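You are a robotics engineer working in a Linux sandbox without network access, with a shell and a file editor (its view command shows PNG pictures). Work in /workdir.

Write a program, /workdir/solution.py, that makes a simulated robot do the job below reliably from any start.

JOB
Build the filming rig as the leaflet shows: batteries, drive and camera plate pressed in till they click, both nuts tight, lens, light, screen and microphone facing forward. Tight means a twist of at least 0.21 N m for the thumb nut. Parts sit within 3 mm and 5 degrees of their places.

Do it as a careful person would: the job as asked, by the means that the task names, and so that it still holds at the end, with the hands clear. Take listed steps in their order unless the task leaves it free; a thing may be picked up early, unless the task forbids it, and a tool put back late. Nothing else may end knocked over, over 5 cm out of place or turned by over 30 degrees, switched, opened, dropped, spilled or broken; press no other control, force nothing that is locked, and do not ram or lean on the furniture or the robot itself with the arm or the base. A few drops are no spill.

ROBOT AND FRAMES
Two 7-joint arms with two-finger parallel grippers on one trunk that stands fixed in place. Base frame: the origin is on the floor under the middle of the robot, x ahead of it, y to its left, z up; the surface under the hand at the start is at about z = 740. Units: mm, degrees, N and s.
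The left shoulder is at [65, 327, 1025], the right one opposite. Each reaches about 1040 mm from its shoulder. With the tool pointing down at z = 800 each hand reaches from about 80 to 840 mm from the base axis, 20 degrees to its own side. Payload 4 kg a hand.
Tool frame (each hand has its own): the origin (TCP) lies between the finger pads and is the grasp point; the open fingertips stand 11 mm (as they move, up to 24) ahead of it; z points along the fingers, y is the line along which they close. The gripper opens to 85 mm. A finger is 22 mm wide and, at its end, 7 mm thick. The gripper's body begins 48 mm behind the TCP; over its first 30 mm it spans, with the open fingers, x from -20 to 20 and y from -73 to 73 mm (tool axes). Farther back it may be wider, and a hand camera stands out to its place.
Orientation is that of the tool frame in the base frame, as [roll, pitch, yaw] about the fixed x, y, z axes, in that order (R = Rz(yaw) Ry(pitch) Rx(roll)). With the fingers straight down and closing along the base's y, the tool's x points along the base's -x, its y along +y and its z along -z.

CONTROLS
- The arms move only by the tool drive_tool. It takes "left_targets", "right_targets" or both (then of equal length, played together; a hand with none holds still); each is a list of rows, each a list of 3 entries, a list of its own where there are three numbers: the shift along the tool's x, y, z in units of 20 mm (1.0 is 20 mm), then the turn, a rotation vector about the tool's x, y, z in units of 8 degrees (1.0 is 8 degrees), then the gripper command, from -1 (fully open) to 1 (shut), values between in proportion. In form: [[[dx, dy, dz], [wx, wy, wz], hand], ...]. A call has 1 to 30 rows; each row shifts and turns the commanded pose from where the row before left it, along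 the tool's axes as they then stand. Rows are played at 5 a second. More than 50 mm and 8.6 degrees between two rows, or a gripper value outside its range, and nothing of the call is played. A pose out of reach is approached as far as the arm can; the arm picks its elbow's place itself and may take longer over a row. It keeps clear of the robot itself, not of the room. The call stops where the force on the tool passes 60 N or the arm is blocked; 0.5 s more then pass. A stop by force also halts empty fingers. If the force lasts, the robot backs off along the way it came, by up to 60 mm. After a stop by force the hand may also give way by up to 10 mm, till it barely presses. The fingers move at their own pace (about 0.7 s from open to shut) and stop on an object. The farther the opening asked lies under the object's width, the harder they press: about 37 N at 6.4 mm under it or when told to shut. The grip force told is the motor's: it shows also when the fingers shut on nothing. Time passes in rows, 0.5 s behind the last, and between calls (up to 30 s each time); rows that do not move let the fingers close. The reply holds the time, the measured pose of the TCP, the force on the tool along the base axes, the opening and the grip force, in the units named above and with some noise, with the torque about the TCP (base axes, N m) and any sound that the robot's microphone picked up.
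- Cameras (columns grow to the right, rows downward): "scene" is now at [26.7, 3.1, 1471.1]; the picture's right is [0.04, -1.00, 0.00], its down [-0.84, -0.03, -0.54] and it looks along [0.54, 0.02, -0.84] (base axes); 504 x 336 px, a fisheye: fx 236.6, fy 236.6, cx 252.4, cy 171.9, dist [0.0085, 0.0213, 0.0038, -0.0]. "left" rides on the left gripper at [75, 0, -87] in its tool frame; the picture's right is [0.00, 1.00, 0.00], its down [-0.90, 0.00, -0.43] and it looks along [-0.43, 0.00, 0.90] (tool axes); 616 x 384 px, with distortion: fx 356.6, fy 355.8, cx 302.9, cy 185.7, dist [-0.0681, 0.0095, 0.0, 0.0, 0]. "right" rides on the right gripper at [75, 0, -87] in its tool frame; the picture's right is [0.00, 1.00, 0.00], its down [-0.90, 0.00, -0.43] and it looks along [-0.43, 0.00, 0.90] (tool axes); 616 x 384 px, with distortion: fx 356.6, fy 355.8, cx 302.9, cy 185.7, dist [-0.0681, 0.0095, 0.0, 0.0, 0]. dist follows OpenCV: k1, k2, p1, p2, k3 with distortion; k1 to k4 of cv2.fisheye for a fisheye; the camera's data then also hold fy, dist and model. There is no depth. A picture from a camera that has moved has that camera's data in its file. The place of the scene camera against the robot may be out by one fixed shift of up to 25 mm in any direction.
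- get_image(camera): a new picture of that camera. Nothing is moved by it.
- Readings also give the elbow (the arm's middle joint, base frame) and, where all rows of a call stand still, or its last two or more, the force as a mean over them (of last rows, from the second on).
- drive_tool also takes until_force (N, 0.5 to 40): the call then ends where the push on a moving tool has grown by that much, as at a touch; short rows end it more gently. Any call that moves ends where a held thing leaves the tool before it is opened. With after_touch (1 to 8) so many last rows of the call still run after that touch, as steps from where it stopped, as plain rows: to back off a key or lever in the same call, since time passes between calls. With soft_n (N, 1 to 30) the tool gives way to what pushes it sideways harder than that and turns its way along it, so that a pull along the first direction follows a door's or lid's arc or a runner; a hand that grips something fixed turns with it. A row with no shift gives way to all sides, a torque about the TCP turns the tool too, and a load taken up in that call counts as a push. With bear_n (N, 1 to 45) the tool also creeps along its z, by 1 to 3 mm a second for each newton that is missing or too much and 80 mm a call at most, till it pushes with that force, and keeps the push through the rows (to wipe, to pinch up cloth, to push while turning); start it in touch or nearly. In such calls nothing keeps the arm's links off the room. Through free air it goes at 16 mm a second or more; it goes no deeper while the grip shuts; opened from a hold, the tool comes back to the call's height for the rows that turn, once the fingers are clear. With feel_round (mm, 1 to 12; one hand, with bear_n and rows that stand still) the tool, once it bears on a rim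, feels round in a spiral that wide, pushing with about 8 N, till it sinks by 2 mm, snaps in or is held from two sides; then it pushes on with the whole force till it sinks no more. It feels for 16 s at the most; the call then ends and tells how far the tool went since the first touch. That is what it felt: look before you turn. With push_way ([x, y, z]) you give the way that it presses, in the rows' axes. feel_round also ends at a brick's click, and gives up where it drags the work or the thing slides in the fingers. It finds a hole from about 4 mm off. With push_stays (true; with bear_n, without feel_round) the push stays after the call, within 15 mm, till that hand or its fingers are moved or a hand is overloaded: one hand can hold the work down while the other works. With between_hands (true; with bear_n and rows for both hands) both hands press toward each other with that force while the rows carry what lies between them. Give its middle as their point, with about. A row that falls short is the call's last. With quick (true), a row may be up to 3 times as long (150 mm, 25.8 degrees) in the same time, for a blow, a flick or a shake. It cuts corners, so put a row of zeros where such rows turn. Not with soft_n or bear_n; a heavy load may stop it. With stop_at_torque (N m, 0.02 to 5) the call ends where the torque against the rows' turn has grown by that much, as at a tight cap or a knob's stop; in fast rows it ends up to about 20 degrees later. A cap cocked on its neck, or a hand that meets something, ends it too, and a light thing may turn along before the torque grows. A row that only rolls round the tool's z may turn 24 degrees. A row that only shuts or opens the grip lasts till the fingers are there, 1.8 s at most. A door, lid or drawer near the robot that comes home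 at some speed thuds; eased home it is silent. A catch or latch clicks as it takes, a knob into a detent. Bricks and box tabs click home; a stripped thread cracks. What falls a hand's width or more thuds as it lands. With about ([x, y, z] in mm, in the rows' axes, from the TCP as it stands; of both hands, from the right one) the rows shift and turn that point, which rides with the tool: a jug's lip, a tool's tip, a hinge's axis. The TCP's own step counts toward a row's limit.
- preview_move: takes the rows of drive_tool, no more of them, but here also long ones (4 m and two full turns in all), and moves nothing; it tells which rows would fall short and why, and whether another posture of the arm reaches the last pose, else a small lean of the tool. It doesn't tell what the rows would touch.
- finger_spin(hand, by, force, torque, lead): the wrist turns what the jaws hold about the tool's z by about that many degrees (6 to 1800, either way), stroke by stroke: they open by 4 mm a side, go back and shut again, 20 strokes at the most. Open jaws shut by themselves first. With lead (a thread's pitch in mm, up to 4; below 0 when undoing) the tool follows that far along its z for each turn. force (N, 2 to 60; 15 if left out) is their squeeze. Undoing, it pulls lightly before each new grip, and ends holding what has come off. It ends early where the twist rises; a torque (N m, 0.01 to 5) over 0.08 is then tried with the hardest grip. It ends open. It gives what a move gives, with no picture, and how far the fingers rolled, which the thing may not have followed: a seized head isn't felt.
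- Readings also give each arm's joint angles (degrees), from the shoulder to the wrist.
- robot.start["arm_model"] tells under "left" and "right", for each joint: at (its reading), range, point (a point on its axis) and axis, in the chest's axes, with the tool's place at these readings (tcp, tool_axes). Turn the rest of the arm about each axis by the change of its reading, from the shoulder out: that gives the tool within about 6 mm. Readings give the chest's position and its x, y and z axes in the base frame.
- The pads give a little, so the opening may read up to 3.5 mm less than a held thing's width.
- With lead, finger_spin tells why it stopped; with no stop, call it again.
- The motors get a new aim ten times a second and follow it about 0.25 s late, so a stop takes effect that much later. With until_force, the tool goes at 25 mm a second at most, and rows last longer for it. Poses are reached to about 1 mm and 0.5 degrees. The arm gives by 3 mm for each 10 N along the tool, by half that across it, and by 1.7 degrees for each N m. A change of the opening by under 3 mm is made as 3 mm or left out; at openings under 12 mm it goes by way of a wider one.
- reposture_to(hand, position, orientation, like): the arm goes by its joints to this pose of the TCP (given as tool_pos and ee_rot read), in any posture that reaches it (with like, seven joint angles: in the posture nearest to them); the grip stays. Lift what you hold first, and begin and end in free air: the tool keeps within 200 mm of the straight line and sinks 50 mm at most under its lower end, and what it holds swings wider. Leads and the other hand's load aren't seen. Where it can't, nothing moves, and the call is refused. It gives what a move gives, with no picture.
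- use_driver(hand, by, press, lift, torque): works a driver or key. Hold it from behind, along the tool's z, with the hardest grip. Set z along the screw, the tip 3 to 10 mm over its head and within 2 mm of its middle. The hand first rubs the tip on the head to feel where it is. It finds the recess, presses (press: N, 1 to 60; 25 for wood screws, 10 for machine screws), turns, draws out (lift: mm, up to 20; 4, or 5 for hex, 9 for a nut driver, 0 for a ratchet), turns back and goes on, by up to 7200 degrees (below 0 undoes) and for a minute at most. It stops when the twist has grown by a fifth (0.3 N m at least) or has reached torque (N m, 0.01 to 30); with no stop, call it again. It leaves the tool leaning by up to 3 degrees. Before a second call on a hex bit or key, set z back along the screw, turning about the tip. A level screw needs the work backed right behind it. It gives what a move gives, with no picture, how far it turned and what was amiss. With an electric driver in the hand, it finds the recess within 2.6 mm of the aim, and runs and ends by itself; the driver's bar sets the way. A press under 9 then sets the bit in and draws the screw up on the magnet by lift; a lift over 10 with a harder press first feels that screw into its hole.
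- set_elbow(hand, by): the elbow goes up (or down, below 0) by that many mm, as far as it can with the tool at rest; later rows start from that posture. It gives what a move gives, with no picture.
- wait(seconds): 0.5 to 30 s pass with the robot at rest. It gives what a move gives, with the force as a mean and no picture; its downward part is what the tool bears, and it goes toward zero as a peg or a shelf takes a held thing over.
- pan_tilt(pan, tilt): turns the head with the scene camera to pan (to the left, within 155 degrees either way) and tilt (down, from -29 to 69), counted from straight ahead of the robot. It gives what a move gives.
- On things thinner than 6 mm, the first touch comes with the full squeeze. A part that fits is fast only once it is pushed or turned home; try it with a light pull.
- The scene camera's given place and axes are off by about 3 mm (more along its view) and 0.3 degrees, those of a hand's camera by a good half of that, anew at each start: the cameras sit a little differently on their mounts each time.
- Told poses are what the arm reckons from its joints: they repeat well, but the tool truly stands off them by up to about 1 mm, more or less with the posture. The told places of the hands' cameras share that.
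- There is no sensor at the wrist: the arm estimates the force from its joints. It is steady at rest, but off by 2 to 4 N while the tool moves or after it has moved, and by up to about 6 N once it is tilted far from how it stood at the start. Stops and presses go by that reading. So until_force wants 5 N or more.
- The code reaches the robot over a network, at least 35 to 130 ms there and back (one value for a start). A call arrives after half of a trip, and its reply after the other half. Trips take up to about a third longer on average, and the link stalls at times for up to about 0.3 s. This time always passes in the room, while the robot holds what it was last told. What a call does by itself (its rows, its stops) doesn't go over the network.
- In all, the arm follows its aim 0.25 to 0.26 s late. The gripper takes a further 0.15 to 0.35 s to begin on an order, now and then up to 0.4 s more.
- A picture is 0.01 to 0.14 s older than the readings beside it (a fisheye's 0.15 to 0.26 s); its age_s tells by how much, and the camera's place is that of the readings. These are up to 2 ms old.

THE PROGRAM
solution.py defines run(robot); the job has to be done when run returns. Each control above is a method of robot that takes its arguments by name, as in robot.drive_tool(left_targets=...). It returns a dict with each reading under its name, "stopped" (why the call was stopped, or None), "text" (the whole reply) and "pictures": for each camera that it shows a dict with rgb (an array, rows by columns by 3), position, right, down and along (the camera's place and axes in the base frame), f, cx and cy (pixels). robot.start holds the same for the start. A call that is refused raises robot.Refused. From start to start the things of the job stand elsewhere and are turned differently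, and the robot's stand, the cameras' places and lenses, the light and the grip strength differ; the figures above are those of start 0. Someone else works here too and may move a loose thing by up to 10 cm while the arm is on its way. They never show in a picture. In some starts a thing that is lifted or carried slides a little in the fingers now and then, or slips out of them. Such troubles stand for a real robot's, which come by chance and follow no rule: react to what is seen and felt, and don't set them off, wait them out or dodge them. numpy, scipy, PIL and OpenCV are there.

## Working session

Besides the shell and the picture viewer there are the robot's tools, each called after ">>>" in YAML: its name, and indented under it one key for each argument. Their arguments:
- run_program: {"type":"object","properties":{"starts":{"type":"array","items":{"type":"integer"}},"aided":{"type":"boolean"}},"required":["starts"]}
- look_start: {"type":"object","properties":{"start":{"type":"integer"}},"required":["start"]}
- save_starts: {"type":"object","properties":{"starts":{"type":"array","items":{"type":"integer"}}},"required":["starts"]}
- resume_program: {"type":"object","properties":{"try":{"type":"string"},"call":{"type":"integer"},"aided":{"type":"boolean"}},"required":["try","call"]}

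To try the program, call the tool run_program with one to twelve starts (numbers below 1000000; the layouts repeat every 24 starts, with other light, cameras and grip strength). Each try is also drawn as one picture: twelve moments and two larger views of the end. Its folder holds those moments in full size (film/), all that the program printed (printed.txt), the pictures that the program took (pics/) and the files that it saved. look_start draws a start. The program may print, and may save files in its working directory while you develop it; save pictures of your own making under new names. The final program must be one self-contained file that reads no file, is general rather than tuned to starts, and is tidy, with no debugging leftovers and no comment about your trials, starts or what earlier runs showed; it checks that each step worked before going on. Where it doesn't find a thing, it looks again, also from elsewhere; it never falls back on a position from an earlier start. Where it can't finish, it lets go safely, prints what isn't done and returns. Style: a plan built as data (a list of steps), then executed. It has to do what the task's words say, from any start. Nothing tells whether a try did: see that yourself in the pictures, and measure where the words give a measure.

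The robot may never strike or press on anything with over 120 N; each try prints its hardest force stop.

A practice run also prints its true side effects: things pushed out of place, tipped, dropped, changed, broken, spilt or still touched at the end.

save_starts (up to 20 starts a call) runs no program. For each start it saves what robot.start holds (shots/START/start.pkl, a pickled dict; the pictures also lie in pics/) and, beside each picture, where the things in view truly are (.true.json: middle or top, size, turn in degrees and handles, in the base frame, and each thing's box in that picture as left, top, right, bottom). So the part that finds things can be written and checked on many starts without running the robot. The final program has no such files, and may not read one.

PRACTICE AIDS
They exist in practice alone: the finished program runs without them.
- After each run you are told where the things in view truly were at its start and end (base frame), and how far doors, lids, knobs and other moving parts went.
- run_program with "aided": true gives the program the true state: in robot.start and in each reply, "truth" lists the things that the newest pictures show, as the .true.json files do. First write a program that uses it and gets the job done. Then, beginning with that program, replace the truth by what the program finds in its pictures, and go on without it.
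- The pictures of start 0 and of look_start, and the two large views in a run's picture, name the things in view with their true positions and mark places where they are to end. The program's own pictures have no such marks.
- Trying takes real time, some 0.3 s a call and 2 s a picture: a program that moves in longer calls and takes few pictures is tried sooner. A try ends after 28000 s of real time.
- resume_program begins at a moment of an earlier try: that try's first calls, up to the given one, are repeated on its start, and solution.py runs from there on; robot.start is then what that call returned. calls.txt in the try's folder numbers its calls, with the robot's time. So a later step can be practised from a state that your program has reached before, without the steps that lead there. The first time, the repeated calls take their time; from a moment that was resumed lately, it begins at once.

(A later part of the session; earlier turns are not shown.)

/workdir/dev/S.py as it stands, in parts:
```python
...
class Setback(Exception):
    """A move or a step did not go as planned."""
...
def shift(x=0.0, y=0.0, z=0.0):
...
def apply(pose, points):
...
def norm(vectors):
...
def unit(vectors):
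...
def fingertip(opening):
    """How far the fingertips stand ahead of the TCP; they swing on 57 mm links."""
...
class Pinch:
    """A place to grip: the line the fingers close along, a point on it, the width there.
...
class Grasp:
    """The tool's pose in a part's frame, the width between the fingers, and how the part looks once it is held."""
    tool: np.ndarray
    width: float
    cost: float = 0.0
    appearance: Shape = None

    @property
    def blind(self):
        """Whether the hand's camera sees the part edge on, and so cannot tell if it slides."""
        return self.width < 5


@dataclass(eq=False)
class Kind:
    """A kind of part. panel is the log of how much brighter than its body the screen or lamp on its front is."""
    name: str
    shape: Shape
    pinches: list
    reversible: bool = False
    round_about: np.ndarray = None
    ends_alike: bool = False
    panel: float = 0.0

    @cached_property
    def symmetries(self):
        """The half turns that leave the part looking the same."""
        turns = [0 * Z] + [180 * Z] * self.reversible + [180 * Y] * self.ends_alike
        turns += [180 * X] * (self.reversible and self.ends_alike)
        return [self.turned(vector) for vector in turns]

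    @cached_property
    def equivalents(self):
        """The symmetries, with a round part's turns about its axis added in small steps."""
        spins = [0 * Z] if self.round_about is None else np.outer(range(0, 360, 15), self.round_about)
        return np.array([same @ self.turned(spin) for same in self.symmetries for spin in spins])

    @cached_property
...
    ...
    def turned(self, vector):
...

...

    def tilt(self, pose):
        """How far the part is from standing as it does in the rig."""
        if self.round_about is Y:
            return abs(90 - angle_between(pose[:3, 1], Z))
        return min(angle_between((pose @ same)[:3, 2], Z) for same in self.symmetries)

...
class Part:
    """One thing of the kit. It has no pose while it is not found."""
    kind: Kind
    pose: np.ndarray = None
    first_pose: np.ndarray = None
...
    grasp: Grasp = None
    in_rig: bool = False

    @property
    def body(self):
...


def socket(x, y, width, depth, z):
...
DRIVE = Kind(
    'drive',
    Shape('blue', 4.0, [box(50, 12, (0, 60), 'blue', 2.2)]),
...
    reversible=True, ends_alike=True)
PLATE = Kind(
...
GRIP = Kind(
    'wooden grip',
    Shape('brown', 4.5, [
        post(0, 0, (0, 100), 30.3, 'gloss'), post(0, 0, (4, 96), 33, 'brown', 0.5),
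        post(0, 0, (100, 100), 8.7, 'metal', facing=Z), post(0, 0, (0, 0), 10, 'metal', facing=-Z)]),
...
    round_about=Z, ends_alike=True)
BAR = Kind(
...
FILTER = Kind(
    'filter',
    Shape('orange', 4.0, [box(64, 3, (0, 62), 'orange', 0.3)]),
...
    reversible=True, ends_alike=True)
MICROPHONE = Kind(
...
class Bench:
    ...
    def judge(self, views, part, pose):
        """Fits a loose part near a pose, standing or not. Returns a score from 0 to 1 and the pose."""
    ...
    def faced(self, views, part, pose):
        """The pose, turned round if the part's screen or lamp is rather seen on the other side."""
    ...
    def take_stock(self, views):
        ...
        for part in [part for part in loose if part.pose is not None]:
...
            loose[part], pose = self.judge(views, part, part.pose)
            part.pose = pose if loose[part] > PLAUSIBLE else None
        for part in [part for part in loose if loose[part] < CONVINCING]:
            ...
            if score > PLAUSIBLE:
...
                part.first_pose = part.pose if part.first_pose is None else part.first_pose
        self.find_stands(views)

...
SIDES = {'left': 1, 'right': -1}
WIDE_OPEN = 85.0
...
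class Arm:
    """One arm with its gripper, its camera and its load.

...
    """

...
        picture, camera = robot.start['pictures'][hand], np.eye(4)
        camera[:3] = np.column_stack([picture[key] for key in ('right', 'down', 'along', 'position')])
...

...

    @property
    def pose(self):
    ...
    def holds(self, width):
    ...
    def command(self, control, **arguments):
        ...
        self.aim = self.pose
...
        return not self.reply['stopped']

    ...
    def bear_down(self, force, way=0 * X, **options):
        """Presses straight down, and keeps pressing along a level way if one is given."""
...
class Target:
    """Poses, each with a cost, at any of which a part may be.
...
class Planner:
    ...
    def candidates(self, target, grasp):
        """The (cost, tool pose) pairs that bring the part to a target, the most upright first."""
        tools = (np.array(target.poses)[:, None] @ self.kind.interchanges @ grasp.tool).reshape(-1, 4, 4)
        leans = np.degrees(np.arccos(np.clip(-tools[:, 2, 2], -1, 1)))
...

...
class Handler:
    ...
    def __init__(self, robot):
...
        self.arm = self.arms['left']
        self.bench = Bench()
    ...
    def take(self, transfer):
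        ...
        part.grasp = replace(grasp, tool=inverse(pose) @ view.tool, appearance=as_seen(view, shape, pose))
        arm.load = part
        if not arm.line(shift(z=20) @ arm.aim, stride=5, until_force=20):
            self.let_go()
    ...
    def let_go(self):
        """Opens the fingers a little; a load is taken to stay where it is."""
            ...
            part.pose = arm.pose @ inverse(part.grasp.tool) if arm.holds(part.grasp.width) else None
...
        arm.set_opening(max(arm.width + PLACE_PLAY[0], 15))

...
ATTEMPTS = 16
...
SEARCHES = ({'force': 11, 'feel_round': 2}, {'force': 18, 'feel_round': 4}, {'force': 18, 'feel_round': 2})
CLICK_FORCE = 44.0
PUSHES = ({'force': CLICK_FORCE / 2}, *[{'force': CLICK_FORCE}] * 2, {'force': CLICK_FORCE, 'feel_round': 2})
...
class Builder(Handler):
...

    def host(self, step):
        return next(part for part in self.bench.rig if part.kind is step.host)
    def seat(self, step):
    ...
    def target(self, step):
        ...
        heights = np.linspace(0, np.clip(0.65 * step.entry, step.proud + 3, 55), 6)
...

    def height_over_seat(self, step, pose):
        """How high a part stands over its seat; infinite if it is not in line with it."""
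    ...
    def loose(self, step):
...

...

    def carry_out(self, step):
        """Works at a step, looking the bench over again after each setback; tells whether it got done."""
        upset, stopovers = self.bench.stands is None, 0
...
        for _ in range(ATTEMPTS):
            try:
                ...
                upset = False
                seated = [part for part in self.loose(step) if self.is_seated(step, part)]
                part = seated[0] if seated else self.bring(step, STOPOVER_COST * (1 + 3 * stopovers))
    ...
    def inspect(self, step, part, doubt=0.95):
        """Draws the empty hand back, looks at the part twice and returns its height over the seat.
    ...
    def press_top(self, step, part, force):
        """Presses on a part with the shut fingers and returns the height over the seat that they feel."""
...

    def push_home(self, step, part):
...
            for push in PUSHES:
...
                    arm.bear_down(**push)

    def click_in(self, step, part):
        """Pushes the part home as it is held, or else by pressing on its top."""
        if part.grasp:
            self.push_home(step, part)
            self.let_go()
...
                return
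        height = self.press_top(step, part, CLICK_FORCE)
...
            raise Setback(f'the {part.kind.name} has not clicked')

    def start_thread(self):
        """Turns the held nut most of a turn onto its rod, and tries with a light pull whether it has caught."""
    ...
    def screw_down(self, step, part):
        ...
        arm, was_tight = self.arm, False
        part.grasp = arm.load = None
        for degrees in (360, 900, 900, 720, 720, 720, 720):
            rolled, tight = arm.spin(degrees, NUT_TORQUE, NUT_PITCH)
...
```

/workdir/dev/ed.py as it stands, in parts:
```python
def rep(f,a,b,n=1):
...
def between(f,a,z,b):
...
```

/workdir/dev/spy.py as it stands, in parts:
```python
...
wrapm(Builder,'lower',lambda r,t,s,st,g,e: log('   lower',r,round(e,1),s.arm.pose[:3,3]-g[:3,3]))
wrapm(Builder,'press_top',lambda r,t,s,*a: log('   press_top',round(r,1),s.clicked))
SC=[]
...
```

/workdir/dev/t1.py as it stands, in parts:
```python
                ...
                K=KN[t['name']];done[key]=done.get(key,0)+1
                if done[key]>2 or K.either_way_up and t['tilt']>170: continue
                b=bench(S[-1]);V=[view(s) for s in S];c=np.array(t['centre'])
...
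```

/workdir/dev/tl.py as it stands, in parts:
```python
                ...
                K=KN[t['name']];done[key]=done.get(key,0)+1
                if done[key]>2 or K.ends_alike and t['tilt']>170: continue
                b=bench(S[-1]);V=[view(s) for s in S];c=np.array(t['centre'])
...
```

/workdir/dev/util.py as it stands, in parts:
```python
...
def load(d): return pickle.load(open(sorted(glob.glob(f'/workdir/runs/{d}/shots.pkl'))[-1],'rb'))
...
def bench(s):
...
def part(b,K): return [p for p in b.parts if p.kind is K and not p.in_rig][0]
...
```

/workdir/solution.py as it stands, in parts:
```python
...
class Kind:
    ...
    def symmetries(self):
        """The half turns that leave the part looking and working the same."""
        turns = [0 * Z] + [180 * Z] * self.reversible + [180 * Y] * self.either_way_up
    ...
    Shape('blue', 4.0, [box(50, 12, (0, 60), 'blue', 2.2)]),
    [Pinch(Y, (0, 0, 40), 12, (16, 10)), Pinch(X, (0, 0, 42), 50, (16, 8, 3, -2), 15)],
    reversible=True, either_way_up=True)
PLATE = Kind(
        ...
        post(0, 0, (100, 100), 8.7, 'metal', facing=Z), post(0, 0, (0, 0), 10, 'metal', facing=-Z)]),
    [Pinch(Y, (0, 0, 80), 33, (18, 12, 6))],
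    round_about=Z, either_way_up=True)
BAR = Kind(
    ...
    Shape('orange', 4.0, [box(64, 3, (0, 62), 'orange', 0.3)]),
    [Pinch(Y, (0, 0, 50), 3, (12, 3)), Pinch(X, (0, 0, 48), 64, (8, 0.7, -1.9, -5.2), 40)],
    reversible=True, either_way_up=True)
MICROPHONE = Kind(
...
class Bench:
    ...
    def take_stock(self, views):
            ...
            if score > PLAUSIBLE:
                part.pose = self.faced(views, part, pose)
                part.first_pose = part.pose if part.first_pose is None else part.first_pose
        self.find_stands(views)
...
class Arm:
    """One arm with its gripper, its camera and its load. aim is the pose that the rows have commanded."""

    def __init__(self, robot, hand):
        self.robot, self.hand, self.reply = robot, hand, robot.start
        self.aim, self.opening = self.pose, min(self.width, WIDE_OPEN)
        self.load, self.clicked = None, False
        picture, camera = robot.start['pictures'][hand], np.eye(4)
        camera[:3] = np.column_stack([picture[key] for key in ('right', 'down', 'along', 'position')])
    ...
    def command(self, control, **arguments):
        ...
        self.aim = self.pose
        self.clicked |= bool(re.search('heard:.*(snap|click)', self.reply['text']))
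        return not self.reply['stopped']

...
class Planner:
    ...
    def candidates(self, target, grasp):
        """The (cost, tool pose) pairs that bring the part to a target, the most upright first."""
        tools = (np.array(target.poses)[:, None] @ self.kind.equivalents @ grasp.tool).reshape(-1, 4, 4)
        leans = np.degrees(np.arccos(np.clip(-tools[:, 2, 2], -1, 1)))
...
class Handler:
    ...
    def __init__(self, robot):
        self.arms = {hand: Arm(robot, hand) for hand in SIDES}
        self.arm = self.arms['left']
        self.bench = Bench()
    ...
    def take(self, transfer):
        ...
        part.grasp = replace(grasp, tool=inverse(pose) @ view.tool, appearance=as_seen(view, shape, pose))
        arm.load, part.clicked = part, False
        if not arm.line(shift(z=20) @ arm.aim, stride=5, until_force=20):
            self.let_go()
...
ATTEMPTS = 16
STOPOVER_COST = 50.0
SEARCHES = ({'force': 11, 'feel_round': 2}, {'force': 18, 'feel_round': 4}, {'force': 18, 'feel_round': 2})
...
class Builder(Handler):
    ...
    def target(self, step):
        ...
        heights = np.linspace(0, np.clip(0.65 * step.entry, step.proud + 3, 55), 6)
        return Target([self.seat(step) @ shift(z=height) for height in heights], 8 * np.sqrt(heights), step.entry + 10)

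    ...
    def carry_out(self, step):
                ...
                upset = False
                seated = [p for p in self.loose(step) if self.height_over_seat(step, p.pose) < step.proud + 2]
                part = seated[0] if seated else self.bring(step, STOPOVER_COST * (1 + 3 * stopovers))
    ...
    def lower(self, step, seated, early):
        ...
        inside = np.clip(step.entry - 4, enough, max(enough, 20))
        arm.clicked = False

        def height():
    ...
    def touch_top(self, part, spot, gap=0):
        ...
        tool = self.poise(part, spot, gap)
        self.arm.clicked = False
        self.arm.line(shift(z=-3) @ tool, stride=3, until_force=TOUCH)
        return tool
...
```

```bash
cd /workdir/dev; source S.sh; cat > e1.py <<'EOF'
from ed import *
# sounds
rep('f','''    """One arm with its gripper, its camera and its load. aim is the pose that the rows have commanded."""

    def __init__(self, robot, hand):
        self.robot, self.hand, self.reply = robot, hand, robot.start
        self.aim, self.opening = self.pose, min(self.width, WIDE_OPEN)
        self.load, self.clicked = None, False
''','''    """One arm with its gripper, its camera and its load.

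    aim is the pose that the rows have commanded. The sounds of catches are added to the list sounds.
    """

    def __init__(self, robot, hand, sounds):
        self.robot, self.hand, self.sounds, self.reply = robot, hand, sounds, robot.start
        self.aim, self.opening, self.load = self.pose, min(self.width, WIDE_OPEN), None
''')
rep('f',"""        self.clicked |= bool(re.search('heard:.*(snap|click)', self.reply['text']))
""","""        self.sounds.extend(re.findall('snap|click|pop', ' '.join(re.findall('heard:.*', self.reply['text']))))
""")
rep('h',"""        self.arms = {hand: Arm(robot, hand) for hand in SIDES}
""","""        self.sounds = []
        self.arms = {hand: Arm(robot, hand, self.sounds) for hand in SIDES}
""")
rep('h',"        arm.load, part.clicked = part, False\n","        arm.load = part\n")
rep('h',"""            part.grasp = arm.load = None
""","""            part.last_place, part.grasp, arm.load = arm.pose[:3, 3], None, None
""")
rep('c',"""    grasp: Grasp = None
    clicked: bool = False
""","""    last_place: np.ndarray = None
    grasp: Grasp = None
""")
rep('i',"        arm.clicked = False\n","")
rep('i',"        self.arm.clicked = False\n","")
rep('i','''    def host(self, step):''','''    @property
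    def clicked(self):
        """Whether a catch has been heard to take during this step, and not to pop open again."""
        return bool(self.sounds) and self.sounds[-1] != 'pop'

    def host(self, step):''')
rep('i',"""        upset, stopovers = self.bench.stands is None, 0
""","""        upset, stopovers = self.bench.stands is None, 0
        self.sounds.clear()
""")
between('i',"    def push_home(self, step, part):","    def start_thread",'''    def push_home(self, step, part):
        """Pushes a held part down, if the fingers are over its middle and clear of its socket."""
        arm, width = self.arm, part.grasp.width
        tip = apply(part.grasp.tool, fingertip(width) * Z)
        if norm(tip[:2]) < 8 and tip[2] > step.entry + 1 and arm.aim[2, 2] < -0.9:
            for push in PUSHES:
                if arm.holds(width) and not self.clicked:
                    arm.bear_down(**push)

    def click_in(self, step, part):
        """Pushes the part home as it is held, or else by pressing on its top."""
        if part.grasp:
            self.push_home(step, part)
            self.let_go()
            if self.inspect(step, part) < 2.5 and self.clicked:
                return
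        height = self.press_top(step, part, CLICK_FORCE)
        if part.kind is DRIVE and height < 1.5 and not self.clicked:
            part.pose = part.pose @ DRIVE.turned(180 * Y)
            raise Setback('the drive went down without a click and has to be turned over')
        if height > 3 or not self.clicked:
            raise Setback(f'the {part.kind.name} has not clicked')

''')
# way up
rep('c','''    """A kind of part. panel is the log of how much brighter than its body the screen or lamp on its front is."""''','''    """A kind of part. panel is the log of how much brighter than its body the screen or lamp on its front is."""''')
rep('c',"either_way_up","ends_alike",0)
rep('c',"The half turns that leave the part looking and working the same.","The half turns that leave the part looking the same.")
rep('c','''    @cached_property
    def flips(self):''','''    @cached_property
    def interchanges(self):
        """The equivalents that do not turn the part end for end."""
        return self.equivalents[self.equivalents[:, 2, 2] > 0] if self.ends_alike else self.equivalents

    @cached_property
    def flips(self):''')
rep('c','''    def tilt(self, pose):''','''    def toppled(self, pose, place):
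        """Of the poses that look like pose, the one that stands upright or has its top fallen away from a place."""
        upward = Z + 0.9 * unit((apply(pose, self.shape.middle) - place) * [1, 1, 0])
        return max((pose @ same for same in self.symmetries), key=lambda way: round(way[:3, 2] @ upward, 3))

    def tilt(self, pose):''')
rep('c',"""    [Pinch(Y, (0, 0, 40), 12, (16, 10)), Pinch(X, (0, 0, 42), 50, (16, 8, 3, -2), 15)],
""","""    [*(Pinch(Y, (0, 0, z), 12, (16, 10)) for z in (40, 20)),
     *(Pinch(X, (0, 0, z), 50, (16, 8, 3, -2), 15) for z in (42, 18))],
""")
rep('c',"    [Pinch(Y, (0, 0, 80), 33, (18, 12, 6))],\n","    [Pinch(Y, (0, 0, z), 33, (18, 12, 6)) for z in (80, 20)],\n")
rep('c',"""    [Pinch(Y, (0, 0, 50), 3, (12, 3)), Pinch(X, (0, 0, 48), 64, (8, 0.7, -1.9, -5.2), 40)],
""","""    [*(Pinch(Y, (0, 0, z), 3, (12, 3)) for z in (50, 12)),
     *(Pinch(X, (0, 0, z), 64, (8, 0.7, -1.9, -5.2), 40) for z in (48, 14))],
""")
rep('g',"self.kind.equivalents","self.kind.interchanges",2)
rep('e',"""            loose[part], pose = self.judge(views, part, part.pose)
""","""            part.last_place = part.pose[:3, 3]
            loose[part], pose = self.judge(views, part, part.pose)
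""")
rep('e',"""                part.pose = self.faced(views, part, pose)
""","""                place = self.board[:3, 3] if part.last_place is None else part.last_place
                part.pose = self.faced(views, part, part.kind.toppled(pose, place))
""")
rep('i',"STOPOVER_COST = 50.0","STOPOVER_COST, UPENDING_COST = 50.0, 150.0")
between('i',"        return Target([self.seat(step) @ shift(z=height) for height in heights]","    def height_over_seat","""        poses, costs = [self.seat(step) @ shift(z=height) for height in heights], list(8 * np.sqrt(heights))
        if step.kind in (GRIP, FILTER):
            poses += [pose @ step.kind.turned(180 * Y) for pose in poses]
            costs += [cost + UPENDING_COST for cost in costs]
        return Target(poses, costs, step.entry + 10)

""")
rep('i',"""    def carry_out(self, step):""","""    def is_seated(self, step, part):
        upended = part.kind is DRIVE and part.pose[2, 2] < 0
        return not upended and self.height_over_seat(step, part.pose) < step.proud + 2

    def carry_out(self, step):""")
rep('i',"[p for p in self.loose(step) if self.height_over_seat(step, p.pose) < step.proud + 2]","[part for part in self.loose(step) if self.is_seated(step, part)]")
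rep('spy.py',"s.arm.clicked","s.clicked")
EOF
python3 e1.py; sed -i 's/either_way_up/ends_alike/g' tl.py tf.py mock.py stress.py flip.py; python3 build.py; cat mock.py stress.py flip.py
```

```text
"Kinematic mock: catches crashes and wrong goals without the simulator."
from util import *
import S as M
class R:
    Refused=KeyError
    def __init__(s): s.start=pickle.load(open(glob.glob('/workdir/shots/*/start.pkl')[0],'rb'));s.d=dict(s.start,stopped=None,text='heard: snap')
    def put(s,h,T): s.d=dict(s.d);s.d[h+'_tool_pos']=T[:3,3];s.d[h+'_ee_rot']=Rotation.from_matrix(T[:3,:3]).as_euler('xyz',degrees=True);s.d['stopped']=None;return s.d
    def drive_tool(s,**k):
        h='left' if 'left_targets' in k else 'right';T=toolof(s.d,h)
        for a,b,g in k[h+'_targets']:
            assert norm(np.array(a))<2.5 and norm(np.array(b))<1.07 and abs(g)<=1
            T=T@shift(*np.multiply(a,20))@turn(np.multiply(b,8))
        w=(1-g)*42.5;s.d=dict(s.d);s.d[h+'_grip_width']=s.w if w==0 else w
        return s.put(h,T)
    def reposture_to(s,hand,position,orientation,like):
        T=toolof({'h_tool_pos':position,'h_ee_rot':orientation},'h')
        if strain(hand,T)==np.inf: print('   strain',[f.name for f in __import__('traceback').extract_stack()][-6:-3],posture(hand,T).round())
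        return s.put(hand,T)
    def finger_spin(s,**k): return dict(s.d,stopped='twist rose to the torque',**{'fingers rolled':2200})
    def get_image(s,camera): return s.start
r=R();B=Builder(r);B.bench=loadb(sys.argv[1])
M.scored=lambda v,sh,p,o,**k:(.6-abs(p[2,1])*(sh is MICROPHONE.shape),p);M.fit=lambda *a,**k:(np.eye(4),.6);M.panel_vote=lambda *a:0
t0=B.take
def take(t): r.w=t.grasp.width;t0(t)
B.take=take;B.set_down0=B.set_down
def st():
    B.set_down=lambda:0
    try: Builder.start_thread(B)
    except Setback: pass
    B.set_down=B.set_down0
B.start_thread=st
lo=B.lower
def lower(step,seated,early):
    assert B.height_over_seat(step,seated@inverse(B.arm.load.grasp.tool))<.1;return lo(step,seated,early)
B.lower=lower
for s in PLAN:
    B.carry_out(s)
    if s.kind is not NUT:
        try: B.press_top(s,[p for p in B.bench.rig if p.kind is s.kind and B.height_over_seat(s,p.pose)<1][0],10)
        except Setback as e: print('  press:',e)
B.stand_clear();print('ok')
ATTEMPTS=9
del PLAN[9],PLAN[1]
def quick(s,step,part):
    if part.grasp: s.start_thread();s.let_go()
PLAN[7].finish=quick
_take=Handler.take;DROPPED=set()
def w(s,t):
    _take(s,t);a=s.arm;p=a.load
    if not p or p.kind in DROPPED: return
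    DROPPED.add(p.kind);rng=np.random.default_rng(int(abs(a.pose[0,3])*100))
    if rng.random()>(.25 if p.kind in(BATTERY,DRIVE,PLATE,NUT) else .5): return
    log('DROP',p.kind.name)
    if rng.random()<.6: a.move(within_reach(a.hand,shift(z=rng.uniform(50,190))@a.aim));a.set_opening(a.width+20)
    else:
        s.climb();d=unit((s.bench.board[:3,3]-a.aim[:3,3])*[1,1,0]);a.opening=min(a.width+20,85);a.line(shift(*(120*d))@a.aim,stride=20)
    a.set_opening(0);raise Setback('dropped')
Handler.take=w
_co2=Builder.carry_out
def w(s,step):
    try: _co2(s,step)
    except Exception as e:
        log('FAILED',step.title,repr(e) if isinstance(e,(Setback,StopIteration)) else traceback.format_exc());s.recover()
        if s.arm.load: s.set_down()
Builder.carry_out=w
def print(*a): log('PRINT',*a)
from util import *
rng=np.random.default_rng(int(sys.argv[1]));only=sys.argv[2:] 
files=sorted(glob.glob('/tmp/b*.pkl'));done=set()
for i,st in enumerate(PLAN):
    K=st.kind
    if K in done or only and not any(o in K.name for o in only): continue
    done.add(K)
    for rest in K.rests[1:]:
        b=loadb(files[rng.integers(len(files))][6:-4]);B=Builder.__new__(Builder);B.bench=b;got=[];B.take=got.append
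        for s2 in PLAN[:i]: q=part(b,s2.kind);q.pose=B.seat(s2);q.in_rig=True
        p=part(b,K)
        for q in b.parts:
            if q.kind is K and q is not p: q.pose=None
        pl=Planner(b,p);spots=pl.free_spots()
        for _ in range(50):
            ly=turn(rng.uniform(0,360)*Z)@rest@shift(*-K.shape.middle);p.pose=shift(*(spots[rng.integers(len(spots))][1]-apply(ly,K.shape.corners)[:,2].min()*Z))@ly
            if pl.has_room(p.pose): break
        out=[];t0=time.time()
        for k in range(5):
            try: so=B.fetch(st,STOPOVER_COST*(1+3*k))
            except Setback as e: out.append('FAIL '+str(e)[-20:]);break
            t=got[-1];r=Planner(b,p).reach(t.hand,so or B.target(st),t.grasp);p.pose=r.tool@inverse(t.grasp.tool)
            out.append(f"w{t.grasp.width:.0f} {lean(t.pick.tool)}>{lean(r.tool)} c{t.cost:.0f} t{K.tilt(p.pose):.0f}")
            if not so: break
        else: out=out[-1:]+['LOOP']
        print(K.name,rest[2,:3].round(1),'|',' | '.join(out),f'{time.time()-t0:.0f}s',flush=True)
```

```bash
cd /workdir; wc -l src/*; ls dev runs | head -80
```

```text
   102 src/a_geometry.py
   183 src/b_shapes.py
   273 src/c_parts.py
   274 src/d_sight.py
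   234 src/e_find.py
   200 src/f_motion.py
   170 src/g_plan.py
   226 src/h_handle.py
   375 src/i_build.py
  2037 total
dev:
S.py
S.sh
build.py
chk.py
col.py
dims.py
dry.py
e1.py
ed.py
face.py
flip.py
force_measure.py
lib0.py
lw.py
m.png
m2.png
mic_test.py
mkheld.py
mkresume.py
mock.py
mont.py
nuts.py
only_survey.py
resume.py
sl.py
slips.py
spy.py
stress.py
t.py
t1.py
t2.py
t3.py
tab.py
tf.py
tfind.py
theld.py
tl.py
torque_test.py
util.py
x1.py

runs:
002_start1
004_start0
005_start0
005_start1
006_start0
007_start24
007_start25
007_start26
007_start27
007_start28
007_start29
008_start0
009_start31
009_start34
010_start24
010_start26
010_start31
010_start34
011_start49
011_start50
011_start52
011_start57
011_start62
011_start70
012_start49
012_start51
012_start57
012_start59
012_start61
012_start70
013_start49
013_start51
013_start57
013_start59
013_start61
013_start70
014_start53
```

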